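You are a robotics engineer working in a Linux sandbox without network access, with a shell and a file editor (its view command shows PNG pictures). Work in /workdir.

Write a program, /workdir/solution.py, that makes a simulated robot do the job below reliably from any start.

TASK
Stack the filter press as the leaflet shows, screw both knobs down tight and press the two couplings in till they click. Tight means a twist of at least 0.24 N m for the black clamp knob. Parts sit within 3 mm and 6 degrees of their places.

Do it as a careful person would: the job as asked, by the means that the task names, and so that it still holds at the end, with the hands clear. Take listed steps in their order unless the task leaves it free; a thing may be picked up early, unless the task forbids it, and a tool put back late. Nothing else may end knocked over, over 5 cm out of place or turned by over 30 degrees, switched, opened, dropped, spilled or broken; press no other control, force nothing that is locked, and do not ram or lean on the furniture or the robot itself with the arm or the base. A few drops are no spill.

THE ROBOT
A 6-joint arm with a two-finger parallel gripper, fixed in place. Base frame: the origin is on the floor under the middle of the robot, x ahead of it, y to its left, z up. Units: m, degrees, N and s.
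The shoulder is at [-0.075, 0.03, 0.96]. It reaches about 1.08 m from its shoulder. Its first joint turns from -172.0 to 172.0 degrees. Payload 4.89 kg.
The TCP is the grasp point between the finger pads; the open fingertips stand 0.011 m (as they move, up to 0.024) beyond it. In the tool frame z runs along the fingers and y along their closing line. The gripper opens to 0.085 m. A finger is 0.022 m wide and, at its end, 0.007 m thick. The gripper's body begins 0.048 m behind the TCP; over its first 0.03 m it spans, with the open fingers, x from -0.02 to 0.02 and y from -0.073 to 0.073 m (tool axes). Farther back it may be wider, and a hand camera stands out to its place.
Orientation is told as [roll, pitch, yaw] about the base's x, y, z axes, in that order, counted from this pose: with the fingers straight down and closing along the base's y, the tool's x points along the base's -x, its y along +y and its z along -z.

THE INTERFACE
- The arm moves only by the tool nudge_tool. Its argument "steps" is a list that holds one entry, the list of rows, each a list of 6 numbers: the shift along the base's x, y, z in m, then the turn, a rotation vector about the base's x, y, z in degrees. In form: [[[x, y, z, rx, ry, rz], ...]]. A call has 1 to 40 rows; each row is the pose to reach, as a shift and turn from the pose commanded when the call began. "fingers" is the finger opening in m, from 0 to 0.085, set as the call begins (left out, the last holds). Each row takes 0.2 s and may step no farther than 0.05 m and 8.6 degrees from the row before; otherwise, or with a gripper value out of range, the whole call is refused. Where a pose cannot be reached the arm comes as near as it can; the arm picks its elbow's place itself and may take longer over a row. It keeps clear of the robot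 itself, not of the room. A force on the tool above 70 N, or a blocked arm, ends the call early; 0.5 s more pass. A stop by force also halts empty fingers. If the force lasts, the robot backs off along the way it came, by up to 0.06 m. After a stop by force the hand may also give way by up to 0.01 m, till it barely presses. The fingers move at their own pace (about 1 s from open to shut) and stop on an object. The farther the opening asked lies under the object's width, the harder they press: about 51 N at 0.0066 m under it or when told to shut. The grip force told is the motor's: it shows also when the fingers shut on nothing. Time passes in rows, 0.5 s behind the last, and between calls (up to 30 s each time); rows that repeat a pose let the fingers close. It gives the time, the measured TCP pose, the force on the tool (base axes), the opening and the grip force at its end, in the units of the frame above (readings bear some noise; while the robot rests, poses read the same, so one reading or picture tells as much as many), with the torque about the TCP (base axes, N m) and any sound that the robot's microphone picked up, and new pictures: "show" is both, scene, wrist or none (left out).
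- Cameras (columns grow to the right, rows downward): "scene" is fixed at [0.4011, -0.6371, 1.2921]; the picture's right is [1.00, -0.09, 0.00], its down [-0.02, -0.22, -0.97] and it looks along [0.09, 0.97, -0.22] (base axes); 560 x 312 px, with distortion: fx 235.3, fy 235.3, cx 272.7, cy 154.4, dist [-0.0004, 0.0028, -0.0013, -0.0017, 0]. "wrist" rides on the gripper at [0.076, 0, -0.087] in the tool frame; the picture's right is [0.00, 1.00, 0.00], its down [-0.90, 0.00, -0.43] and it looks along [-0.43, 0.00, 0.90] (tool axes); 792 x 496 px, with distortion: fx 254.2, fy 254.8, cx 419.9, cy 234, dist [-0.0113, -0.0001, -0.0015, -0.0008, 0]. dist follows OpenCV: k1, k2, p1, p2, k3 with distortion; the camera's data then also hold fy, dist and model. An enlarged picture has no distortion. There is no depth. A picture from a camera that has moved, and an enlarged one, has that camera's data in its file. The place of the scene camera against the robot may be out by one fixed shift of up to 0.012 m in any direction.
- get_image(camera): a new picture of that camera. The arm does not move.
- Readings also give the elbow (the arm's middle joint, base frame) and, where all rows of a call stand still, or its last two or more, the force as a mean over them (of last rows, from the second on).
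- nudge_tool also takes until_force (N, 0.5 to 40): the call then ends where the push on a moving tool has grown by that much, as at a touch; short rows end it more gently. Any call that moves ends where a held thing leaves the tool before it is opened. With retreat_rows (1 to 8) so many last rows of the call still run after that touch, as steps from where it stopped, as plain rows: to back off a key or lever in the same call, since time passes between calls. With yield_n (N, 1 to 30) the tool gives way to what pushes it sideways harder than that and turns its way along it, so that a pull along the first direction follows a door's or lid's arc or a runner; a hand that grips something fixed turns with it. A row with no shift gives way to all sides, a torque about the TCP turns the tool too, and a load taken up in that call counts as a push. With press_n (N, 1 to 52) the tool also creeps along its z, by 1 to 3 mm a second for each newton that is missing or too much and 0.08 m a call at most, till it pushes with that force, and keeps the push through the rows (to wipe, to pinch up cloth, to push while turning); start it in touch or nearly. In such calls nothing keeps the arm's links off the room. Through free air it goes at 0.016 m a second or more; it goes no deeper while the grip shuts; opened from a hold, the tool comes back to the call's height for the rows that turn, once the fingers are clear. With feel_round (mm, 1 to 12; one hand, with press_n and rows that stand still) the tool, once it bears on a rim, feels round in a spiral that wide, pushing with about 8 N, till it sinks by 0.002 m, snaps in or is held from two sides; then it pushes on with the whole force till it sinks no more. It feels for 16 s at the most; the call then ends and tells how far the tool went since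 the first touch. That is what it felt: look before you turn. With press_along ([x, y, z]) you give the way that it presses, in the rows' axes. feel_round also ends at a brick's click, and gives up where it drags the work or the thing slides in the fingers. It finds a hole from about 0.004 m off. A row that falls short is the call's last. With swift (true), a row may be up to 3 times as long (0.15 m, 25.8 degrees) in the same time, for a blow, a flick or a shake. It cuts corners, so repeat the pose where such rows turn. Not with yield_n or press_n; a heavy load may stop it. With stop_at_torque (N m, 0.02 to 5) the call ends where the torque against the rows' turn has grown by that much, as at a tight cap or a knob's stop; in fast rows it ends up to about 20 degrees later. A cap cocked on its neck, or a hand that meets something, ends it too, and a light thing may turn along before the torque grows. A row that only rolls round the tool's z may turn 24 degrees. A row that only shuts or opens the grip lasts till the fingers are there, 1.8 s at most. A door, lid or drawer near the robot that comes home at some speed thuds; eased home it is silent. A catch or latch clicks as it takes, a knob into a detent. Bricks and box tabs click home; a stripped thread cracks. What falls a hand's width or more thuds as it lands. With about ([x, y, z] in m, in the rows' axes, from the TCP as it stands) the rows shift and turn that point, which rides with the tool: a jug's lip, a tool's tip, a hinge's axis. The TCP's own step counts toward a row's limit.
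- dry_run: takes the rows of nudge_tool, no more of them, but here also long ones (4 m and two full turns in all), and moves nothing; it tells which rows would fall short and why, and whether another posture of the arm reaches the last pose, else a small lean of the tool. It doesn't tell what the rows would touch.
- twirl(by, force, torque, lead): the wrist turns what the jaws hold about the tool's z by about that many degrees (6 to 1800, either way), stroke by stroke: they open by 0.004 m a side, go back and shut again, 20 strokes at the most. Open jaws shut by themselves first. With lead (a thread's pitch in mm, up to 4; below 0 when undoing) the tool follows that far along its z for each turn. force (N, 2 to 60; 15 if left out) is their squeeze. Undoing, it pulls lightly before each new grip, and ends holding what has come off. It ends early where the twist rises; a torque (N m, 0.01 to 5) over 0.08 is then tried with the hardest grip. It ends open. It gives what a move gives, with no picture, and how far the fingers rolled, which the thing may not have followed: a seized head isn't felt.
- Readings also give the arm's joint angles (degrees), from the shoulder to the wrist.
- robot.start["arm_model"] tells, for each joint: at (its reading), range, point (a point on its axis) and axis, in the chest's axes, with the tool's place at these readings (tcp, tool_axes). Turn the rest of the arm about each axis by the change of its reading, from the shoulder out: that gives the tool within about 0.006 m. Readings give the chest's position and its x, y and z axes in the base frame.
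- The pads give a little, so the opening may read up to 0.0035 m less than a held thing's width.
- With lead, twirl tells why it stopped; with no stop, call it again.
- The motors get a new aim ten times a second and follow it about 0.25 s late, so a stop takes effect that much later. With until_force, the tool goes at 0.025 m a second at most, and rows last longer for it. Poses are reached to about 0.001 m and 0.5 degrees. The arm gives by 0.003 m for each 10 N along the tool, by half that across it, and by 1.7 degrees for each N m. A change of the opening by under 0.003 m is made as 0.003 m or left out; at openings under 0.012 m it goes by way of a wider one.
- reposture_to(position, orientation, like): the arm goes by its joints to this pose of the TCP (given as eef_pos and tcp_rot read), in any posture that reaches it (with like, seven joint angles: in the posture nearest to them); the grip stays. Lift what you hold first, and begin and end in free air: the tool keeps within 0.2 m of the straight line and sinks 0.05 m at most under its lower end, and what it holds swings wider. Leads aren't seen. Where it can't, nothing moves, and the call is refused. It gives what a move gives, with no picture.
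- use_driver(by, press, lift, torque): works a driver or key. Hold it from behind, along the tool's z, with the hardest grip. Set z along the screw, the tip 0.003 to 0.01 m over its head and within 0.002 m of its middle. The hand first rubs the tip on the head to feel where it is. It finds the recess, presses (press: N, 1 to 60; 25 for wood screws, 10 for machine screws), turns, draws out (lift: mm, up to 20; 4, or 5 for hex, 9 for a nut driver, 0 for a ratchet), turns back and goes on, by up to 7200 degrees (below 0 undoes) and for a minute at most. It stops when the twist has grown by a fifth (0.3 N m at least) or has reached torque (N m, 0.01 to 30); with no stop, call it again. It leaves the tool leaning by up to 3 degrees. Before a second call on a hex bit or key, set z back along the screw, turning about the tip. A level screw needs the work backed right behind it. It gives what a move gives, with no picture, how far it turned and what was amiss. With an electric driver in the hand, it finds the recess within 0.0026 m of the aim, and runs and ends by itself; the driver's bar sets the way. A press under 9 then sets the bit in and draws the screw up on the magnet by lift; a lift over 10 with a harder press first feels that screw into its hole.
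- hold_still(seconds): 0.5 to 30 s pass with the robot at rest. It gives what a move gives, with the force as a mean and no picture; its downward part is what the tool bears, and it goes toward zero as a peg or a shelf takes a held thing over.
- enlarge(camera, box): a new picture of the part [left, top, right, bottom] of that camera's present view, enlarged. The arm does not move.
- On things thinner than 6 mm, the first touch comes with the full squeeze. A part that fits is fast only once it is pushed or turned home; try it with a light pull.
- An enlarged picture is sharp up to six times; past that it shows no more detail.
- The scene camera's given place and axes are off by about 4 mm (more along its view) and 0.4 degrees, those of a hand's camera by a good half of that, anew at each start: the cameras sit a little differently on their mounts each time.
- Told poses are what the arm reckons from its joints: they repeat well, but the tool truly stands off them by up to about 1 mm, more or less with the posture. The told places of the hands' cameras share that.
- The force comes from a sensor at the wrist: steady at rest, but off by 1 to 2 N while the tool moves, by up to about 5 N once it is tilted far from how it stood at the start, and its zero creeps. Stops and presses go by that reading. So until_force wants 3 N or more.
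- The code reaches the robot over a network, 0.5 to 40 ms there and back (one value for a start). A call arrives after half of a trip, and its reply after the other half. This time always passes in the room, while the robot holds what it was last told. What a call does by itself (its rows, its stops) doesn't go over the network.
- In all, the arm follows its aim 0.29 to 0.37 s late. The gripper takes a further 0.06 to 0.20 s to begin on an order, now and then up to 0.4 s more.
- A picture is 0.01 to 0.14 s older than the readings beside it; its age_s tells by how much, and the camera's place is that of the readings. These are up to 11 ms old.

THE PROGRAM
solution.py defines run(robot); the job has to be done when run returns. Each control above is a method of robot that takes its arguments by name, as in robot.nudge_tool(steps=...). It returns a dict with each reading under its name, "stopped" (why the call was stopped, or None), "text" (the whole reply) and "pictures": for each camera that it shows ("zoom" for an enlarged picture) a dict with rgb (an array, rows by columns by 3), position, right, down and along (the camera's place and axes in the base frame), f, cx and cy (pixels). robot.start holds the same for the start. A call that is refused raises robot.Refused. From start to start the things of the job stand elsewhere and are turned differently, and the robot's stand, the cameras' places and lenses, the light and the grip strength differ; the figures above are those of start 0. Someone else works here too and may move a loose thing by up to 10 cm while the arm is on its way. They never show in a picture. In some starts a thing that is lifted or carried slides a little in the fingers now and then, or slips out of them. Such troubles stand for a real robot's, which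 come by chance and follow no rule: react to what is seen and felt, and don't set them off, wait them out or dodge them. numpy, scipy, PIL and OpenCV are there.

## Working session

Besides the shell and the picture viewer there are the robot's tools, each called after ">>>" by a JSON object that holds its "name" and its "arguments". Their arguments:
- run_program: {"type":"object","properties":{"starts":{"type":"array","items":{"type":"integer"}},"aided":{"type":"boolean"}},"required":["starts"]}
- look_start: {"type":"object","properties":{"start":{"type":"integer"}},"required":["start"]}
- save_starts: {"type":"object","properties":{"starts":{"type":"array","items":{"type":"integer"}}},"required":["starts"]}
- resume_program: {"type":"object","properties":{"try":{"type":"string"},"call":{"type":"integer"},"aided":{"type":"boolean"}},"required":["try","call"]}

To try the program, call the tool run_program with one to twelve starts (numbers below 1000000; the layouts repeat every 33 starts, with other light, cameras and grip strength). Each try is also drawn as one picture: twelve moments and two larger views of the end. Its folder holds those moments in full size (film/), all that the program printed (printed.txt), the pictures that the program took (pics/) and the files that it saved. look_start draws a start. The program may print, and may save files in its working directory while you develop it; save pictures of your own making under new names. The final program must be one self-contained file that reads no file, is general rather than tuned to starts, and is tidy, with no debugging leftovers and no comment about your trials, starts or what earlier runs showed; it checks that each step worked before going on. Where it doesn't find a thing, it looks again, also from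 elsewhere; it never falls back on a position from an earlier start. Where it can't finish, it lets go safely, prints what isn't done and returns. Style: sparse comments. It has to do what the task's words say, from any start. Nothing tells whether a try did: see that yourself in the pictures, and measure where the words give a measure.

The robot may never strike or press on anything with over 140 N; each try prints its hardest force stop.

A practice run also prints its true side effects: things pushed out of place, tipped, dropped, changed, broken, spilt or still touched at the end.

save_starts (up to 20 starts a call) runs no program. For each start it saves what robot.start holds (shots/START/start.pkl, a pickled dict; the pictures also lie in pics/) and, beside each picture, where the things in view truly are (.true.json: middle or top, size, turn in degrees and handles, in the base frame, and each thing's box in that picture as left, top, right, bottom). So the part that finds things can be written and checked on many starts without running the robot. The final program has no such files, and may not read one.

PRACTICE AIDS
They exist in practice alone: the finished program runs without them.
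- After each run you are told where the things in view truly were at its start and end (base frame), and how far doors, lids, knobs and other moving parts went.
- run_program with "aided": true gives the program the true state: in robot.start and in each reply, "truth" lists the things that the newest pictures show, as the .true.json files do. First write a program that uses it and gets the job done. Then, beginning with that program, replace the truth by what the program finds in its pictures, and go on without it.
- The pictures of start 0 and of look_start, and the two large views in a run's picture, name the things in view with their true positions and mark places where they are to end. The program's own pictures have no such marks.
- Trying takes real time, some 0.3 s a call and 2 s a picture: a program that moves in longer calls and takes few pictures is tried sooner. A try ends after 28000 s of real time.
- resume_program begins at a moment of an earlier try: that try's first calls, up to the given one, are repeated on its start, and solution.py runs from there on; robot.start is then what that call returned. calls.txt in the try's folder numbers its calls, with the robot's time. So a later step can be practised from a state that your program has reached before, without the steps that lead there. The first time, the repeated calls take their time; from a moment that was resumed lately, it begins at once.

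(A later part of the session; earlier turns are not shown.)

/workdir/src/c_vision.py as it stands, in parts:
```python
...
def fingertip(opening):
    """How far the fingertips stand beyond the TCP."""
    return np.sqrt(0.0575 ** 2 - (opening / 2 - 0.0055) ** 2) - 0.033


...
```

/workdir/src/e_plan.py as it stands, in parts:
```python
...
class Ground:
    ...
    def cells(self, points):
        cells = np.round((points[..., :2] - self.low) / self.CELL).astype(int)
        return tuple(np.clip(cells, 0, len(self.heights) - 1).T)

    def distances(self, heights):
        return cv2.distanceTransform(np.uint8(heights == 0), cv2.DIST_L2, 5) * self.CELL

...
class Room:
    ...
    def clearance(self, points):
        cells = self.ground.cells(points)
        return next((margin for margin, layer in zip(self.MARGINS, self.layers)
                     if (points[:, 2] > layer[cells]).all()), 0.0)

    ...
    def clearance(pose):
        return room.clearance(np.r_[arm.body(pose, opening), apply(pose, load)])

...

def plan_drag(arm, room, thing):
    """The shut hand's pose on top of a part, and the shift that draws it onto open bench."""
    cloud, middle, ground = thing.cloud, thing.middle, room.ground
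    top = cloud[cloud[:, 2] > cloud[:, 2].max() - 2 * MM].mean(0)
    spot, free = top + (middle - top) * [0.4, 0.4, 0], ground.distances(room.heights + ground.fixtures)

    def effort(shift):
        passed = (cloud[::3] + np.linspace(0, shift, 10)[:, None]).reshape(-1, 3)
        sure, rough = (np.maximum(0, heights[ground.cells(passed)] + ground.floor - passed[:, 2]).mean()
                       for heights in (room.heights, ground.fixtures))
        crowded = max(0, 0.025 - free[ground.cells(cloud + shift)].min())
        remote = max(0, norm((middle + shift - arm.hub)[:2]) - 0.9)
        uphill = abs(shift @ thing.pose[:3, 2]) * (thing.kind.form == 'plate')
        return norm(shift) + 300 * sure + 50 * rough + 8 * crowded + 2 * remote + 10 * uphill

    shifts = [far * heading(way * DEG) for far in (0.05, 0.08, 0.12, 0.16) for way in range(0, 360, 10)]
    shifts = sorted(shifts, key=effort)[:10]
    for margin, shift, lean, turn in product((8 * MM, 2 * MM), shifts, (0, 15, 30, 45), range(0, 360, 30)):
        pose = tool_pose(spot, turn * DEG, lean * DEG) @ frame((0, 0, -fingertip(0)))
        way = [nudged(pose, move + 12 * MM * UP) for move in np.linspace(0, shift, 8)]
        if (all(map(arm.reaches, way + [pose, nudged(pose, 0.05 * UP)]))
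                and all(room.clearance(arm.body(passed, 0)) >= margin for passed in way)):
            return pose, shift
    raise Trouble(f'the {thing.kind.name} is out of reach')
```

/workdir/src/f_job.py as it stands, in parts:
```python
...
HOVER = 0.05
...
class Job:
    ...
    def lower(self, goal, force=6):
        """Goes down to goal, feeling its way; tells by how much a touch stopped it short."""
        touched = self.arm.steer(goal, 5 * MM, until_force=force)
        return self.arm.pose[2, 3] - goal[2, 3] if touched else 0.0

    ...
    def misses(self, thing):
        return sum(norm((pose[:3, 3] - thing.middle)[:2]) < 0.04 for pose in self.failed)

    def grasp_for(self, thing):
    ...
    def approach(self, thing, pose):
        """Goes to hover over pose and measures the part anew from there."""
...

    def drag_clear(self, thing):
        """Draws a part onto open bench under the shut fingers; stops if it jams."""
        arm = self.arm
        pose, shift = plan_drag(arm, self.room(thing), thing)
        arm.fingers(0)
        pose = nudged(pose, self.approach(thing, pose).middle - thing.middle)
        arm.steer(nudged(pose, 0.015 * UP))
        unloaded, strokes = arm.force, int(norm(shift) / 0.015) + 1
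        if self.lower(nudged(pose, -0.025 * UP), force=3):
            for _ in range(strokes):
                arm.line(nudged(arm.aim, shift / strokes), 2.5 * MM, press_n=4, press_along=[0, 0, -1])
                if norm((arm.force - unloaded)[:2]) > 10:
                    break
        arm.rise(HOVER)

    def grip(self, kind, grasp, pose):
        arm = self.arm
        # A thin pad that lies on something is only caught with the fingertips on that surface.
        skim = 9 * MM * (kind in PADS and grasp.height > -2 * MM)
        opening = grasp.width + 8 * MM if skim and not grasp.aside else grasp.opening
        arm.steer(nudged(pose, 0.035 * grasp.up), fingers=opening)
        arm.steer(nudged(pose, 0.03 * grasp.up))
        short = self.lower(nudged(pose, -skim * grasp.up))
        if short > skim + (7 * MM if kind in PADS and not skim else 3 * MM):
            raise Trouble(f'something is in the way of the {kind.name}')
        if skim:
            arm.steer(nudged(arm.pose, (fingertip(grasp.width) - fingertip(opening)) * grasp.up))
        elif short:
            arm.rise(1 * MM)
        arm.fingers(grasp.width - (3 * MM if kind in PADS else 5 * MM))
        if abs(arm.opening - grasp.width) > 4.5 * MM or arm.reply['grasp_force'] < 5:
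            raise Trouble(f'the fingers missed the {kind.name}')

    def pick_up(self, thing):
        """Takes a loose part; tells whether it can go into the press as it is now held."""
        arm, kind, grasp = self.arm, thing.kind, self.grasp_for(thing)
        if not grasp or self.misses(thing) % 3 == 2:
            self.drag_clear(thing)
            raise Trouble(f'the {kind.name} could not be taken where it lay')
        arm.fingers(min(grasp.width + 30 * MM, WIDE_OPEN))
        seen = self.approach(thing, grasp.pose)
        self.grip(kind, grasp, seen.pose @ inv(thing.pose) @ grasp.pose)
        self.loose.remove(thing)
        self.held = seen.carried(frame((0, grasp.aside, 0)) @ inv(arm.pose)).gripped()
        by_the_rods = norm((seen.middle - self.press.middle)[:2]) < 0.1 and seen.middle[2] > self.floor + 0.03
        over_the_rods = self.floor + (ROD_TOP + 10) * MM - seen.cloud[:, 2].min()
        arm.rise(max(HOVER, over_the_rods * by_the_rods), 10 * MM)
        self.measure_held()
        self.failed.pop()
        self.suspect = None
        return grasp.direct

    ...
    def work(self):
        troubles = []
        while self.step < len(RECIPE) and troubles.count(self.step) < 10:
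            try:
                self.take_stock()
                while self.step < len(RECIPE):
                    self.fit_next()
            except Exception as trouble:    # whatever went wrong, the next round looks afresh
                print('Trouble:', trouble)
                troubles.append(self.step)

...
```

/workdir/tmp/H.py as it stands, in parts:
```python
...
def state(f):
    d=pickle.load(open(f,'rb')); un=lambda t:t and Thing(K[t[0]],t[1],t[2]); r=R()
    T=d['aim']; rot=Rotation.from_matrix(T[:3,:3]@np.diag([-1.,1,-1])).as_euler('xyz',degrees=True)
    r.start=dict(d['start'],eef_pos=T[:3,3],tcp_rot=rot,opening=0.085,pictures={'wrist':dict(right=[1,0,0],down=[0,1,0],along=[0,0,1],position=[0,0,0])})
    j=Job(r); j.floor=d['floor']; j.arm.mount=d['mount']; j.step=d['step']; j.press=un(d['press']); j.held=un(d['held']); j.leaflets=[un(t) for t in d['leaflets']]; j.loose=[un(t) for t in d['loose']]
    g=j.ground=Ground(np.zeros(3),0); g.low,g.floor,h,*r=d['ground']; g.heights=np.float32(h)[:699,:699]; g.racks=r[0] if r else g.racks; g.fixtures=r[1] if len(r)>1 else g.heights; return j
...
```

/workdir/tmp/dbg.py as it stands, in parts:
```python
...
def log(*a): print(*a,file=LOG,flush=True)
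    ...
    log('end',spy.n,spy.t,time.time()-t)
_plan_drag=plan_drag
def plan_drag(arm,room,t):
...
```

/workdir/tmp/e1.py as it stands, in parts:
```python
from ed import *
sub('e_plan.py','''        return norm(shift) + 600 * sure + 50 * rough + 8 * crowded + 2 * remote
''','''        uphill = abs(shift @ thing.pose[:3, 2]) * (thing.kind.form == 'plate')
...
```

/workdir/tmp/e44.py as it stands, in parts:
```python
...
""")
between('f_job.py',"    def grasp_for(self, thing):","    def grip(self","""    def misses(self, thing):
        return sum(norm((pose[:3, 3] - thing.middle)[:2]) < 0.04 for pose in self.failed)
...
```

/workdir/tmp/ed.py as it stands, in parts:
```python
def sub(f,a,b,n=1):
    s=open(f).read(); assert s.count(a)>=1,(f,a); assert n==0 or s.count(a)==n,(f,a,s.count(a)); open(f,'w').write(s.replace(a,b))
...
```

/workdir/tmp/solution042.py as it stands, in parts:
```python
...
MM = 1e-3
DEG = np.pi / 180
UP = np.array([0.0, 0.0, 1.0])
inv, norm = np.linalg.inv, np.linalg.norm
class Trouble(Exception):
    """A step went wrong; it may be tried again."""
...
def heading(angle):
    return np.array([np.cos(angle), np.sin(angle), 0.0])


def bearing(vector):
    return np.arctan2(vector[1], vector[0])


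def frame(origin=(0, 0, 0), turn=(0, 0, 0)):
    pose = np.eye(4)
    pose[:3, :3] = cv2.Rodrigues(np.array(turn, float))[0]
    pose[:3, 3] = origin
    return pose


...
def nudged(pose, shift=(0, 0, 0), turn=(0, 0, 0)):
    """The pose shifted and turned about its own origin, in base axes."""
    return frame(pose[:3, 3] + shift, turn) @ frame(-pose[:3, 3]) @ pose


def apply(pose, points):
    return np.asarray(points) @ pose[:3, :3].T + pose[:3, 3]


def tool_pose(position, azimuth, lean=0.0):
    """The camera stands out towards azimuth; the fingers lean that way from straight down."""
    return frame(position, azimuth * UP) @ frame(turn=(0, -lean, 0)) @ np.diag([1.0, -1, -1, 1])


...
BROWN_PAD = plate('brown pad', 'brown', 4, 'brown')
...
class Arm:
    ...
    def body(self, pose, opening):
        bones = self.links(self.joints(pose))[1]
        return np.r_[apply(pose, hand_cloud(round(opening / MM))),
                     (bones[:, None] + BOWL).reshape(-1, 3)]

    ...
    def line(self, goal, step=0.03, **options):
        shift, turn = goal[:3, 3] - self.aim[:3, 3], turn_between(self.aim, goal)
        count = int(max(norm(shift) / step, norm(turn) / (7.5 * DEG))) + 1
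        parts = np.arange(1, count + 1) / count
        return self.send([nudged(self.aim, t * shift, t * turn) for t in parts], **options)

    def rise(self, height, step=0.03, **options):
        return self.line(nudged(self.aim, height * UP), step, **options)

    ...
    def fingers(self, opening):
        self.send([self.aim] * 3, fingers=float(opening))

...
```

```bash
cd /workdir/src && export OMP_NUM_THREADS=1 && python3 - <<'E'
s=open('e_plan.py').read()
i=s.index('def plan_drag')
s=s[:i]+'''def plan_push(arm, rooms, thing, failed):
    """The shut hand's pose behind a part, and the shift that pushes the part onto open bench."""
    cloud, middle, ground = thing.cloud, thing.middle, rooms[0].ground
    free = ground.distances(rooms[0].heights)

    def effort(shift):
        passed = (cloud[::3] + np.linspace(0, shift, 10)[:, None]).reshape(-1, 3)
        rough, sure = (np.maximum(0, room.heights[ground.cells(passed)] + ground.floor - passed[:, 2]).mean()
                       for room in rooms)
        crowded = max(0, 0.025 - free[ground.cells(cloud + shift)].min())
        remote = max(0, norm((middle + shift - arm.hub)[:2]) - 0.9)
        return norm(shift) + 300 * sure + 50 * rough + 8 * crowded + 2 * remote

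    shifts = [far * heading(way * DEG) for far in (0.05, 0.09, 0.13) for way in range(0, 360, 10)]
    for room, shift, aside in product(rooms, sorted(shifts, key=effort)[:30], (0, -0.25, 0.25)):
        along = shift / norm(shift)
        across = np.cross(UP, along)
        lane = middle + aside * np.ptp(cloud @ across) * across - np.arange(0.09, 0, -1 * MM)[:, None] * along
        gaps = norm((lane[:, None] - cloud)[..., :2], axis=-1)
        behind = np.argmax(gaps.min(1) < 0.02)
        rear = cloud[gaps[behind] < 0.022]
        spot = np.r_[lane[behind, :2], max(rear[:, 2].min() - 2 * MM, ground.floor + 1 * MM)]
        if any(norm(apply(other, fingertip(0) * UP) - spot) < 0.01 for other in failed):
            continue
        for lean, turn in product((0, 20 * DEG, 40 * DEG), bearing(along) + np.arange(4) * 90 * DEG):
            pose = tool_pose(spot + 11 * MM * np.sin(lean) * UP, turn, lean) @ frame(-fingertip(0) * UP)
            way = [nudged(pose, move) for move in np.linspace(0, shift + 0.01 * along, 16)]
            if (all(room.clearance(arm.body(passed, 0)) >= 2 * MM for passed in way)
                    and all(map(arm.reaches, way + [nudged(pose, 0.05 * UP)]))):
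                return pose, shift + 0.01 * along
    raise Trouble(f'the {thing.kind.name} is out of reach')


'''
open('e_plan.py','w').write(s)
s=open('f_job.py').read()
a=s.index('    def drag_clear'); b=s.index('    def grip(')
s=s[:a]+'''    def push_clear(self, thing):
        """Pushes a part onto open bench with the shut fingers; stops if it jams."""
        arm = self.arm
        pose, shift = plan_push(arm, [self.room(thing, wary=True), self.room(thing)], thing, self.failed)
        arm.fingers(0)
        pose = nudged(pose, (self.approach(thing, pose).middle - thing.middle) * [1, 1, 0])
        short = self.lower(nudged(pose, -2 * MM * UP), force=4)
        if short < 6 * MM:
            arm.line(nudged(arm.pose, 0.5 * MM * UP))
            arm.line(nudged(arm.aim, shift), 2.5 * MM, until_force=8)
        arm.rise(HOVER)

'''+s[b:]
s=s.replace('self.drag_clear(thing)','self.push_clear(thing)')
s=s.replace('''        return sum(norm((pose[:3, 3] - thing.middle)[:2]) < 0.04 for pose in self.failed)
''','''        radius = norm(thing.cloud - thing.middle, axis=1).max() + 0.025
        return sum(norm((pose[:3, 3] - thing.middle)[:2]) < radius for pose in self.failed)
''')
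open('f_job.py','w').write(s)
s=open('../tmp/dbg.py').read()
s=s[:s.index('_plan_drag=plan_drag')]+'''_plan_push=plan_push
def plan_push(arm,rooms,t,failed):
    t0=time.process_time(); p,s=_plan_push(arm,rooms,t,failed); log(f'   PUSH {t.kind.name} askew {t.askew/DEG:.0f} at {t.middle*1e3} spot {(apply(p,(0,0,fingertip(0)))-t.middle)*1e3} shift {s*1e3} lean {np.degrees(np.arccos(-p[2,2])):.0f} wary {rooms[0].clearance(arm.body(nudged(p,s/2),0))} cpu {time.process_time()-t0:.1f}'); return p,s
'''
open('../tmp/dbg.py','w').write(s)
E
cd .. ; ./build.sh; cat > tmp/t78.py <<'E'
from Y import *
for f in ['043_start27/state0472.pkl']+[x[14:] for x in sorted(glob.glob('/workdir/runs/045_start27/state*.pkl'))]:
    j=state('/workdir/runs/'+f); ts=[t for t in j.loose if t.kind is BROWN_PAD]
    if not ts: continue
    t=ts[0]; t0=time.time()
    try: p,s=plan_push(j.arm,[j.room(t,True),j.room(t)],t,[])
    except Trouble as e: print(f,e,time.time()-t0); continue
    print(f,round(time.time()-t0,1),'lean',round(np.degrees(np.arccos(-p[2,2]))),'shift',s@j.press.pose[:3,:3],apply(inv(j.press.pose),[t.middle,apply(p,(0,0,fingertip(0)))]).ravel(),j.room(t,True).clearance(j.arm.body(nudged(p,s/2),0)))
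E
cd tmp; python3 t78.py
```

```text
043_start27/state0472.pkl 1.0 lean 20 shift [-0.0799  0.115   0.    ] [-0.102   0.0062  0.0173 -0.0824 -0.0569  0.0139] 0.0
045_start27/state0472.pkl 1.0 lean 20 shift [-0.0799  0.115   0.    ] [-0.102   0.0062  0.0173 -0.0824 -0.0569  0.0139] 0.0
045_start27/state0513.pkl 1.0 lean 20 shift [-0.0803  0.1147  0.    ] [-0.1025  0.0056  0.0173 -0.0828 -0.0575  0.0144] 0.0
045_start27/state0555.pkl 1.1 lean 40 shift [-0.0802  0.1147  0.    ] [-0.1011  0.0181  0.0167 -0.0794 -0.046   0.0159] 0.0
045_start27/state0598.pkl 1.1 lean 20 shift [-0.08    0.1149  0.    ] [-0.1019  0.0186  0.0171 -0.0815 -0.0452  0.0144] 0.0
045_start27/state0641.pkl 1.1 lean 20 shift [-0.0588  0.127   0.    ] [-0.1011  0.0292  0.0166 -0.0862 -0.041   0.0134] 0.0
045_start27/state0690.pkl 1.0 lean 20 shift [-0.0989  0.0991  0.    ] [-0.1037  0.0334  0.0179 -0.0827 -0.0219  0.0129] 0.0
045_start27/state0735.pkl 0.2 lean 0 shift [-0.0573  0.082   0.    ] [-0.1259  0.0603  0.0159 -0.0771  0.0383  0.0131] 0.008
045_start27/state0775.pkl 0.2 lean 20 shift [-0.0343  0.0492  0.    ] [-0.1553  0.0636  0.013  -0.1524  0.0108  0.0212] 0.008
045_start27/state0812.pkl 0.1 lean 20 shift [-0.0344  0.0492  0.    ] [-0.1554  0.0635  0.0131 -0.1525  0.0106  0.0215] 0.008
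045_start27/state0838.pkl 0.1 lean 20 shift [-0.0572  0.082   0.    ] [-0.1581  0.0666  0.0121 -0.1546  0.013   0.0202] 0.014
045_start27/state0845.pkl 0.1 lean 20 shift [-0.0572  0.082   0.    ] [-0.1581  0.0666  0.0121 -0.1546  0.013   0.0202] 0.014
```

```bash
cd /workdir/src && export OMP_NUM_THREADS=1 && python3 - <<'E'
s=open('e_plan.py').read()
i=s.index('def plan_push')
s=s[:i]+'''def plan_push(arm, room, thing, failed):
    """The shut hand's pose behind a part, and the shift that pushes the part onto open bench."""
    cloud, middle, ground = thing.cloud, thing.middle, room.ground
    free = ground.distances(room.heights)

    def effort(shift):
        passed = (cloud[::3] + np.linspace(0, shift, 10)[:, None]).reshape(-1, 3)
        climb = np.maximum(0, room.heights[ground.cells(passed)] + ground.floor - passed[:, 2])
        crowded = max(0, 0.025 - free[ground.cells(cloud + shift)].min())
        remote = max(0, norm((middle + shift - arm.hub)[:2]) - 0.9)
        return norm(shift) + 150 * climb.mean() + 8 * crowded + 2 * remote

    shifts = [far * heading(way * DEG) for far in (0.05, 0.09, 0.13) for way in range(0, 360, 5)]
    for shift, aside in product(sorted(shifts, key=effort)[:100], (0, -0.15, 0.15, -0.3, 0.3)):
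        along = shift / norm(shift)
        across = np.cross(UP, along)
        lane = middle + aside * np.ptp(cloud @ across) * across - np.arange(90, 0, -1)[:, None] * MM * along
        gaps = norm((lane[:, None] - cloud)[..., :2], axis=-1)
        behind = np.argmax(gaps.min(1) < 0.02)
        rear = cloud[gaps[behind] < 0.022]
        spot = np.r_[lane[behind, :2], max(rear[:, 2].min() - 2 * MM, ground.floor + 1 * MM)]
        if any(norm(apply(other, fingertip(0) * UP) - spot) < 0.01 for other in failed):
            continue
        for lean, turn in product((0, 20 * DEG, 40 * DEG), bearing(along) + np.arange(4) * 90 * DEG):
            pose = tool_pose(spot + 11 * MM * np.sin(lean) * UP, turn, lean) @ frame(-fingertip(0) * UP)
            way = [nudged(pose, move) for move in np.linspace(0, shift, 16)]
            if (all(room.clearance(arm.body(passed, 0)) for passed in way)
                    and all(map(arm.reaches, way + [nudged(pose, 0.05 * UP)]))):
                return pose, shift
    raise Trouble(f'the {thing.kind.name} is out of reach')


'''
open('e_plan.py','w').write(s)
s=open('f_job.py').read()
s=s.replace('[self.room(thing, wary=True), self.room(thing)], thing, self.failed','self.room(thing, wary=True), thing, self.failed')
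open('f_job.py','w').write(s)
s=open('../tmp/dbg.py').read()
s=s.replace('rooms[0]','rooms')
open('../tmp/dbg.py','w').write(s)
E
cd .. ; ./build.sh; cd tmp; sed -i 's/\[j.room(t,True),j.room(t)\]/j.room(t,True)/' t78.py; python3 t78.py
```

```text
043_start27/state0472.pkl 0.3 lean 0 shift [-0.0004 -0.13    0.    ] [-0.102   0.0062  0.0173 -0.0937  0.0812  0.0078] 0.002
045_start27/state0472.pkl 0.3 lean 0 shift [-0.0004 -0.13    0.    ] [-0.102   0.0062  0.0173 -0.0937  0.0812  0.0078] 0.002
045_start27/state0513.pkl 0.4 lean 0 shift [-0.   -0.13  0.  ] [-0.1025  0.0056  0.0173 -0.0945  0.0806  0.0072] 0.002
045_start27/state0555.pkl 0.3 lean 0 shift [0.0001 0.09   0.    ] [-0.1011  0.0181  0.0167 -0.0934 -0.0559  0.0104] 0.004
045_start27/state0598.pkl 1.0 lean 0 shift [0.0002 0.09   0.    ] [-0.1019  0.0186  0.0171 -0.0941 -0.0545  0.0123] 0.002
045_start27/state0641.pkl 0.6 lean 0 shift [0.0002 0.09   0.    ] [-0.1011  0.0292  0.0166 -0.0935 -0.0448  0.0105] 0.004
045_start27/state0690.pkl 1.8 lean 0 shift [0.008  0.0896 0.    ] [-0.1037  0.0334  0.0179 -0.0933 -0.0338  0.0146] 0.004
045_start27/state0735.pkl 0.3 lean 0 shift [-0.0636  0.0637  0.    ] [-0.1259  0.0603  0.0159 -0.0787  0.0355  0.015 ] 0.004
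045_start27/state0775.pkl 0.1 lean 20 shift [-0.0286  0.041   0.    ] [-0.1553  0.0636  0.013  -0.1051  0.0499  0.0222] 0.008
045_start27/state0812.pkl 0.1 lean 20 shift [-0.0286  0.041   0.    ] [-0.1554  0.0635  0.0131 -0.1052  0.0498  0.0222] 0.008
045_start27/state0838.pkl 0.1 lean 20 shift [-0.0515  0.0738  0.    ] [-0.1581  0.0666  0.0121 -0.1073  0.0521  0.0209] 0.014
045_start27/state0845.pkl 0.1 lean 20 shift [-0.0515  0.0738  0.    ] [-0.1581  0.0666  0.0121 -0.1073  0.0521  0.0209] 0.014
```

```bash
cd /workdir && sed -i 's/for far in (0.05, 0.09, 0.13)/for far in (0.06, 0.10, 0.14)/' src/e_plan.py && ./rb.sh 043_start27 472 stock
```

```text
(no output)
```

>>> {"name": "resume_program", "arguments": {"try": "043_start27", "call": 472, "aided": true}}

```text
start 27: the program ran to its end; ended at 2318 s after 705 calls; force stops 0; side effects: none; picture: runs/046_start27/film.png
truly, at the start (base frame, m): blue drain plate middle [0.387, 0.41, 0.745], turned -138.0 degrees; white filter pad middle [0.746, 0.412, 0.756], turned -40.0 degrees; yellow spacer frame middle [0.26, 0.592, 0.745], turned -68.0 degrees; blue drain plate middle [0.524, 0.903, 0.745], turned 127.0 degrees; black filter pad middle [0.804, 0.481, 0.756], turned -40.0 degrees; yellow spacer frame middle [0.416, 0.695, 0.745], turned 134.0 degrees; blue drain plate middle [0.539, 0.684, 0.745], turned -42.0 degrees; brown filter pad middle [0.688, 0.343, 0.756], turned -40.0 degrees; yellow spacer frame middle [0.432, 0.85, 0.745], turned -60.0 degrees; steel head plate middle [0.538, 0.295, 0.747], turned 29.0 degrees; white sleeve middle [0.757, 0.265, 0.751], turned 174.0 degrees; white sleeve middle [0.693, 0.21, 0.751], turned 28.0 degrees; black clamp knob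 middle [0.951, 0.51, 0.75], turned -30.0 degrees; black clamp knob middle [0.789, 0.22, 0.75], turned 149.0 degrees; red inlet coupling middle [0.469, 0.584, 0.748], turned -176.0 degrees; green outlet coupling middle [0.498, 0.408, 0.748], turned -106.0 degrees
truly, at the end (base frame, m): blue drain plate middle [0.624, 0.537, 0.781], turned 136.0 degrees; white filter pad middle [0.624, 0.538, 0.788], turned -44.0 degrees; yellow spacer frame middle [0.625, 0.538, 0.795], turned 137.0 degrees; blue drain plate middle [0.624, 0.538, 0.829], turned -44.0 degrees; black filter pad middle [0.625, 0.538, 0.812], turned -44.0 degrees; yellow spacer frame middle [0.625, 0.537, 0.819], turned -44.0 degrees; blue drain plate middle [0.625, 0.538, 0.805], turned 136.0 degrees; yellow spacer frame middle [0.624, 0.538, 0.843], turned 137.0 degrees; steel head plate middle [0.624, 0.538, 0.855], turned -44.0 degrees; white sleeve middle [0.657, 0.506, 0.873], turned -111.0 degrees; white sleeve middle [0.592, 0.569, 0.873], turned 69.0 degrees; black clamp knob middle [0.657, 0.507, 0.894], turned -129.0 degrees; black clamp knob middle [0.592, 0.569, 0.894], turned 126.0 degrees; red inlet coupling middle [0.624, 0.538, 0.873], turned -148.0 degrees; green outlet coupling middle [0.583, 0.494, 0.783], turned -149.0 degrees; filter press base middle [0.616, 0.529, 0.817], turned -44.0 degrees
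Trouble: the brown pad could not be taken where it lay
Trouble: the brown pad is not in the fingers as it should be
Trouble: something is in the way of the brown pad
Trouble: the brown pad could not be taken where it lay
Trouble: the fingers missed the brown pad
Trouble: stopped in row 7: the held thing left the tool; the commanded pose is now the measured one
solution.py:1761: RuntimeWarning: invalid value encountered in arccos
  if not g.direct or g.cost>3: log(f'#{j.robot.n} grasp cost {g.cost:.1f} w{g.width*1e3:.0f} h{g.height*1e3:.1f} lean {np.degrees(np.arccos(-g.pose[2,2]))*np.sign(g.pose[2,0]):.0f}')
Trouble: the knob is not where it was
Trouble: the knob could not be taken where it lay
```

```bash
cd /workdir && grep -v "^ *UNKNOWN" runs/046_start27/log.txt | grep -v "sight\|press q\|STRAYS\|take_stock" | cut -c1-200 | awk '/fit_next 8/{skip=1} /fit_next 1[23]/{skip=0} /fit_next 14/{skip=1} !skip' | head -130
```

```text
#487 t753 s7 survey cpu 15 leaflets [0.99] loose 8/9 yel0.93 hea0.91 sle0.91 sle0.85 kno0.83 kno0.81 gre0.72 red0.72
#502 t789 s7 inspect brown pad q0.69 tilt 32 at [547.37 471.23 758.84] err [-0.63  0.23  1.84] true tilt 149 -> brown pad q1.00 tilt 31 at [547.39 471.53 757.25] err [-0.61  0.53  0.25] true tilt 149
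   PUSH brown pad askew 31 at [547.39 471.53 757.25] spot [ 54.87 -50.7   -4.  ] shift [-80.3  114.68   0.  ] lean 0 wary 0.002 cpu 0.7
#506   measure brown pad q0.86 d=[ 0.23  0.5  -0.62] r=[0.06 0.22 0.17] err [-0.37  1.03 -0.37]
#507 t808 s7 lower short 0.0 F=[-1.5 -1.4  0.1] d=[ 0.31  0.27 -0.09] r=[0.08 0.06 0.1 ]
      #509 nudge_tool stop=stopped in row 32: the force on the tool changed by as much as was ask [] p=[0.5604, 0.481, 0.7762] F=[-5.5, -2.4, 0.9] open=0.0 
TROUBLE the brown pad could not be taken where it lay
#526 t844 s7 survey cpu 17 leaflets [0.99] loose 8/9 yel0.96 hea0.89 sle0.86 sle0.82 kno0.83 kno0.79 gre0.72 red0.65
#541 t881 s7 inspect brown pad q0.68 tilt 30 at [505.07 515.88 756.33] err [-0.93 -0.12  0.33] true tilt 151 -> brown pad q0.99 tilt 29 at [505.18 516.12 756.21] err [-0.82  0.12  0.21] true tilt 151
#545   measure brown pad q0.95 d=[ 0.19 -0.25 -0.87] r=[ 0.33 -0.63 -0.06] err [-0.64 -0.14 -0.65]
#545 grasp cost 50.6 w69 h-4.5 lean -26
      #548 nudge_tool stop=stopped in row 7: the force on the tool changed by as much as was aske [] p=[0.5027, 0.5255, 0.7722] F=[-1.9, -0.3, -0.8] open=0.0851 
#548 t898 s7 lower short 4.0 F=[-1.9 -0.3 -0.8] d=[1.45 2.57 4.05] r=[ 0.14 -0.1  -0.14]
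TROUBLE the brown pad is not in the fingers as it should be
#569 t933 s7 survey cpu 16 leaflets [1.0] loose 8/9 yel0.96 hea0.93 sle0.90 sle0.85 kno0.86 kno0.80 gre0.71 red0.75
#584 t971 s7 inspect brown pad q0.70 tilt 29 at [503.42 513.36 756.85] err [-0.58  0.36 -0.15] true tilt 152 -> brown pad q0.97 tilt 29 at [503.63 513.31 756.81] err [-0.37  0.31 -0.19] true tilt 152
#588   measure brown pad q0.93 d=[ 0.63  0.23 -0.59] r=[ 0.06 -0.16  0.02] err [ 0.25  0.54 -0.78]
#588 grasp cost 36.2 w69 h0.0 lean -31
      #591 nudge_tool stop=stopped in row 7: the force on the tool changed by as much as was aske [] p=[0.5023, 0.5266, 0.7818] F=[-1.3, -1.5, -0.6] open=0.0768 
#591 t987 s7 lower short 16.1 F=[-1.3 -1.5 -0.6] d=[ 5.2   6.78 16.13] r=[ 0.18 -0.05  0.06]
   opening 0.0768 F 0.0
TROUBLE something is in the way of the brown pad
#606 t1014 s7 survey cpu 15 leaflets [0.99] loose 8/9 yel0.92 hea0.92 sle0.89 sle0.88 kno0.83 kno0.75 gre0.71 red0.76
#621 t1049 s7 inspect brown pad q0.71 tilt 29 at [503.49 513.5  757.17] err [-0.51  0.5   0.17] true tilt 152 -> brown pad q0.99 tilt 29 at [503.74 512.91 756.75] err [-0.26 -0.09 -0.25] true tilt 152
   PUSH brown pad askew 29 at [503.74 512.91 756.75] spot [-13.06 -49.    17.39] shift [  0. 140.   0.] lean 40 wary 0.014 cpu 0.4
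#625   measure brown pad q0.88 d=[ 0.53  1.   -1.25] r=[1.28 0.12 0.24] err [ 0.27  0.87 -1.48]
#626 t1068 s7 lower short 0.0 F=[ 0.1 -1.8  0.9] d=[-0.04 -0.17  0.19] r=[0.08 0.   0.06]
      #628 nudge_tool stop=stopped in row 13: the force on the tool changed by as much as was ask [] p=[0.4754, 0.4908, 0.7912] F=[-0.1, -1.6, 0.4] open=0.0 
TROUBLE the brown pad could not be taken where it lay
#645 t1104 s7 survey cpu 15 leaflets [0.98] loose 8/9 yel0.96 hea0.94 sle0.89 sle0.88 kno0.80 kno0.80 gre0.71 red0.69
#660 t1140 s7 inspect brown pad q0.79 tilt 16 at [500.98 512.79 755.67] err [-1.02 -0.21  0.67] true tilt 164 -> brown pad q0.94 tilt 17 at [500.69 512.32 756.16] err [-1.31 -0.68  1.16] true tilt 164
#664   measure brown pad q1.00 d=[ 0.49  0.51 -1.25] r=[ 0.23 -0.74  0.22] err [-0.85 -0.17 -0.1 ]
#664 grasp cost 13.0 w56 h0.0 lean 9
      #667 nudge_tool stop=stopped in row 8: the force on the tool changed by as much as was aske [] p=[0.5032, 0.5166, 0.7767] F=[-1.2, 0.9, 0.5] open=0.0643 
#667 t1156 s7 lower short 10.1 F=[-1.2  0.9  0.5] d=[ 0.01  3.61 10.08] r=[ 0.01 -0.16 -0.12]
   opening 0.0531 F 0.0
TROUBLE the fingers missed the brown pad
#685 t1188 s7 survey cpu 14 leaflets [1.0] loose 8/9 yel0.94 hea0.90 sle0.91 sle0.84 kno0.82 kno0.78 gre0.69 red0.75
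#700 t1223 s7 inspect brown pad q0.80 tilt 17 at [499.89 511.56 756.34] err [-1.11  0.56  1.34] true tilt 163 -> brown pad q0.94 tilt 17 at [499.88 511.22 756.42] err [-1.12  0.22  1.42] true tilt 163
#704   measure brown pad q0.98 d=[ 0.27  0.5  -1.41] r=[0.41 0.19 0.1 ] err [-0.85  0.71  0.02]
#704 grasp cost 18.2 w69 h-9.0 lean -2
#707 t1238 s7 lower short 0.0 F=[-1.5 -0.6 -0.1] d=[-0.39  0.16 -0.49] r=[ 0.   -0.09 -0.01]
#711 t1242 s7 measure_held brown pad q0.91 d=[ 0.39 -1.92 -0.12] r=[ 0.36 -0.1   0.77] err [-0.01  0.4   0.14]
#711 t1242 s7 pick_up brown pad direct=False opening=0.0685 F=16.5 lean=3 askew=17
#714 t1245 s7 measure_held brown pad q0.87 d=[-0.03 -0.03  0.07] r=[ 0.03 -0.07 -0.03] err [-0.69  0.64 -0.44]
#715 t1247 s7 lower short 0.0 F=[-1.8  0.7  0.5] d=[0.22 0.09 0.02] r=[ 0.02 -0.09 -0.13]
#717 t1250 s7 put_down 
--- #717 fit_next 7 brown pad
#721   measure brown pad q0.99 d=[-0.05 -0.53 -0.58] r=[-0.    0.   -0.63] err [-0.33  0.63 -0.56]
      #724 nudge_tool stop=stopped in row 9: the force on the tool changed by as much as was aske [] p=[0.4059, 0.4877, 0.758] F=[-1.2, 0.1, 1.3] open=0.0643 
#724 t1258 s7 lower short 7.6 F=[-1.2  0.1  1.3] d=[0.23 0.07 7.64] r=[0.37 0.18 0.01]
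#729 t1263 s7 measure_held brown pad q0.94 d=[ 0.51 -0.02 -0.6 ] r=[-0.17 -0.3  -0.05] err [-0.85 -0.33  0.04]
#729 t1263 s7 pick_up brown pad direct=True opening=0.056 F=16.6 lean=0 askew=0
#734 t1274 s7 measure_held brown pad q0.96 d=[-0.26 -0.03  0.03] r=[-0.06  0.22  0.  ] err [-0.27  1.04  0.01]
#737 t1280 s7 lower short 0.0 F=[-1.5 -0.4 -0.3] d=[ 0.11  0.56 -0.41] r=[ 0.1   0.21 -0.05]
#737 t1280 s7 insert 
--- #868 fit_next 12 knob
#872   measure knob q0.72 d=[0.46 0.12 0.  ] r=[0.   0.   0.13] err [0.08 0.79 0.52]
#875 t1468 s12 lower short 0.0 F=[-1.4 -0.6 -0.3] d=[ 0.42 -0.09 -0.01] r=[0.22 0.36 0.36]
#879 t1472 s12 measure_held knob q0.90 d=[-0.1   0.16 -0.27] r=[ 0.13 -0.96 -0.48] err [-0.54  1.15  0.49]
#879 t1472 s12 pick_up knob direct=True opening=0.0349 F=21.6 lean=0 askew=0
#883 t1480 s12 measure_held knob q0.78 d=[ 0.51 -0.08 -0.25] r=[0.15 1.5  0.12] err [-0.95  0.18  0.46]
      #886 nudge_tool stop=stopped in row 4: the force on the tool changed by as much as was aske [] p=[0.5917, 0.5695, 0.9217] F=[-1.2, -1.0, -0.6] open=0.0349 
#886 t1484 s12 lower short 4.3 F=[-1.2 -1.  -0.6] d=[-0.22 -0.    4.32] r=[-0.01 -0.24  0.28]
#888 t1486 s12 bear_down 4.5 push [-0.6 -0.1  4.4]
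#888 t1486 s12 set_on_thread True
#888 t1486 s12 insert 
      #889 twirl stop=None [] p=[0.5914, 0.5696, 0.9186] F=[-1.0, -1.0, -1.6] open=0.0515 ['fingers rolled: 1060.0']
      #890 twirl stop=None [] p=[0.5911, 0.5695, 0.9169] F=[-2.6, -1.8, -0.8] open=0.0515 ['fingers rolled: 900.0']
      #891 twirl stop=the twist at the wrist rose to the torque asked for [] p=[0.5911, 0.5695, 0.9164] F=[-1.4, -0.9, -1.1] open=0.0515 ['fingers rolled: 227.0']
#891 t1657 s12 tighten 
--- #898 fit_next 13 knob
#902   measure knob q0.77 d=[1.51 0.21 0.  ] r=[ 0.    0.   -2.56] err [0.34 0.78 0.52]
#902 grasp cost 16.7 w35 h7.6 lean 49
#905 t1676 s13 lower short 0.0 F=[-1.1 -0.9  0.5] d=[-0.05  0.41  0.13] r=[-0.11  0.17 -0.12]
#909 t1680 s13 measure_held knob q0.84 d=[0.91 0.04 0.96] r=[ 0.    2.89 -0.34] err [0.16 1.74 0.46]
#909 t1680 s13 pick_up knob direct=False opening=0.0349 F=20.8 lean=49 askew=0
#912 t1684 s13 measure_held knob q0.87 d=[ 0.21 -0.06  0.6 ] r=[0.08 1.62 0.17] err [0.02 1.64 0.39]
      #913 nudge_tool stop=stopped in row 8: the force on the tool changed by as much as was aske [] p=[0.7909, 0.2877, 0.7725] F=[-2.5, -0.5, 0.8] open=0.0349 
#913 t1686 s13 lower short 1.5 F=[-2.5 -0.5  0.8] d=[-0.24  0.31  1.49] r=[-0.09 -0.09  0.03]
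#915 t1689 s13 put_down 
#919   measure knob q0.81 d=[-0.14 -1.01  0.  ] r=[-0.    0.   -0.19] err [-0.42  0.15  0.52]
#922 t1700 s13 lower short 0.0 F=[-1.  -2.1 -1.9] d=[ 0.62 -0.65  0.09] r=[-0.13  0.18  0.04]
      #924 nudge_tool stop=stopped in row 7: the held thing left the tool; the commanded pose is  [] p=[0.79, 0.2947, 0.821] F=[-1.2, -1.7, -1.3] open=0.0294 
TROUBLE stopped in row 7: the held thing left the tool; the commanded pose is now the measured one
#940 t1732 s13 survey cpu 11 leaflets [1.0] loose 2/3 gre0.72 red0.71
#955 t1768 s13 inspect knob q0.73 tilt 45 at [782.52 304.52 754.99] err [-0.48  0.52  0.99] true tilt 42 -> knob q0.89 tilt 43 at [782.84 304.37 754.49] err [-0.16  0.37  0.49] true tilt 42
#959   measure knob q0.74 d=[0.15 0.58 0.  ] r=[ 0.   -0.   -0.16] err [0.01 0.96 0.49]
#959 grasp cost 12.8 w35 h1.5 lean nan
#962 t1786 s13 lower short 0.0 F=[-2.4 -2.8 -1.4] d=[-0.01  0.84  0.05] r=[0.18 0.08 0.1 ]
#966 t1790 s13 measure_held knob q0.86 d=[ 0.35  0.33 -1.72] r=[ 0.19 -2.78 -0.11] err [-0.74  1.35  1.85]
#966 t1790 s13 pick_up knob direct=False opening=0.0352 F=22.5 lean=0 askew=43
#970 t1799 s13 measure_held knob q0.87 d=[-0.4   0.08  0.28] r=[-0.06 -0.67 -0.22] err [-0.47  1.26  1.18]
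#971 t1801 s13 lower short 0.0 F=[-0.6 -4.9 -1.1] d=[0.01 0.22 0.64] r=[-0.13  0.05 -0.04]
#973 t1804 s13 put_down 
--- #973 fit_next 13 knob
#977   measure knob NONE
TROUBLE the knob is not where it was
#993 t1842 s13 survey cpu 12 leaflets [1.0] loose 3/3 kno0.80 gre0.74 red0.68
#1002 t1861 s13 inspect knob q0.80 tilt 0 at [786.73 278.26 750.52] err [-1.27  0.26  0.52] true tilt 0 -> knob q0.79 tilt 0 at [787.04 278.   750.52] err [-0.96  0.    0.52] true tilt 0
--- #1002 fit_next 13 knob
   PUSH knob askew 0 at [787.04 278.   750.52] spot [-36.44  -6.42  -4.5 ] shift [59.09 10.42  0.  ] lean 0 wary 0.014 cpu 0.0
#1006   measure knob q0.90 d=[0.52 0.34 0.  ] r=[ 0.   -0.    0.02] err [-0.45  0.35  0.52]
#1007 t1880 s13 lower short 0.0 F=[-2.  -2.  -1.1] d=[-0.72 -0.12  0.25] r=[ 0.12 -0.08 -0.1 ]
TROUBLE the knob could not be taken where it lay
#1026 t1917 s13 survey cpu 8 leaflets [1.0] loose 3/3 kno0.83 gre0.72 red0.76
--- #1026 fit_next 13 knob
#1030   measure knob q0.79 d=[0.47 0.01 0.  ] r=[ 0.    0.   -0.54] err [-0.55  0.86  0.52]
#1033 t1940 s13 lower short 0.0 F=[-1.7 -1.8 -1.4] d=[-0.35 -0.56  0.09] r=[ 0.02 -0.1   0.11]
#1037 t1944 s13 measure_held knob q0.85 d=[-0.09 -0.17 -0.27] r=[ 0.17 -1.26 -0.34] err [-0.16  1.27  0.08]
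#1037 t1944 s13 pick_up knob direct=True opening=0.0349 F=22.8 lean=0 askew=0
#1041 t1951 s13 measure_held knob q0.75 d=[ 0.55 -0.1  -0.28] r=[ 0.09  1.64 -0.04] err [-0.7   0.66  0.87]
      #1044 nudge_tool stop=stopped in row 4: the force on the tool changed by as much as was aske [] p=[0.6562, 0.5069, 0.9221] F=[-1.9, -2.1, -0.9] open=0.0349 
#1044 t1955 s13 lower short 4.6 F=[-1.9 -2.1 -0.9] d=[-0.01 -0.52  4.65] r=[-0.03  0.09 -0.02]
#1046 t1957 s13 bear_down 4.5 push [-0.3 -0.3  3.9]
#1046 t1957 s13 set_on_thread True
#1046 t1957 s13 insert 
      #1047 twirl stop=None [] p=[0.6561, 0.507, 0.9198] F=[-2.5, -2.4, -1.6] open=0.0515 ['fingers rolled: 1070.0']
      #1048 twirl stop=None [] p=[0.6561, 0.507, 0.9163] F=[-2.3, -1.6, -0.8] open=0.0515 ['fingers rolled: 900.0']
      #1049 twirl stop=the twist at the wrist rose to the torque asked for [] p=[0.6564, 0.5075, 0.9161] F=[-1.5, -1.8, -0.4] open=0.0515 ['fingers rolled: 201.0']
#1049 t2130 s13 tighten 
#1059 t2140 s14 lower short 0.0 F=[-2.1 -2.2 -1.2] d=[ 0.06 -0.19 -0.21] r=[ 0.07  0.27 -0.34]
      #1060 twirl stop=the twist at the wrist rose to the torque asked for [] p=[0.5911, 0.5693, 0.9147] F=[-1.7, -2.5, -0.5] open=0.0528 ['fingers rolled: 7.0']
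#1060 t2153 s14 tighten 
#1061 t2154 s14 retighten 
```

```bash
cd /workdir/src && cat > ../tmp/e1.py <<'E'
from ed import *
sub('f_job.py','''        if not grasp or self.misses(thing) % 3 == 2:
''','''        if not grasp or self.misses(thing) in ((2, 5, 8) if thing.askew > DEG else (5, 8)):
''')
sub('f_job.py','troubles.count(self.step) < 10','troubles.count(self.step) < 14')
E
PYTHONPATH=../tmp python3 ../tmp/e1.py; cd ..; sed -i 's/np.arccos(-g.pose\[2,2\])/np.arccos(min(1,-g.pose[2,2]))/; s/np.arccos(-p\[2,2\])/np.arccos(min(1,-p[2,2]))/' tmp/dbg.py; cat tmp/inj.py; ./ib.sh "{None:(0,0.3)}"
```

```text
# practice: lets go of parts on purpose, to exercise the recovery
def arm_injection(FROM,P):
    rng=np.random.default_rng(); st=dict(left=None,done=set(),job=None)
    _fetch=Job.fetch
    def fetch(j,kind):
        st['left']=None; _fetch(j,kind); st['job']=j
        if j.step>=FROM and j.step not in st['done'] and rng.random()<P: st['left']=int(rng.integers(0,26)); st['done'].add(j.step)
    Job.fetch=fetch
    def follow(arm,stations):
        poses=[]
        for a,b in zip([arm.aim]+stations,stations):
            if not np.allclose(a,b): poses+=arm.sweep(a,b)+[b]
        if st['left'] is not None and st['job'].held:
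            if st['left']<len(poses):
                n=st['left']; st['left']=None
                arm.send(poses[:n] or [arm.aim]); j=st['job']; t=j.held.carried(arm.pose)
                log(f'#{j.robot.n} INJECT {t.kind.name} at press frame {apply(inv(j.press.pose),t.middle)*1e3}')
                arm.send(poses[n:n+3],fingers=min(arm.opening+0.012,0.085)); raise Trouble('injected drop')
            st['left']-=len(poses)
        arm.send(poses or [arm.aim])
    Arm.follow=follow
_run2=run
def run(robot):
    mode=MODES.get(tuple(robot.start['eef_pos']),MODES.get(None))
    if mode: arm_injection(*mode)
    _run2(robot)
```

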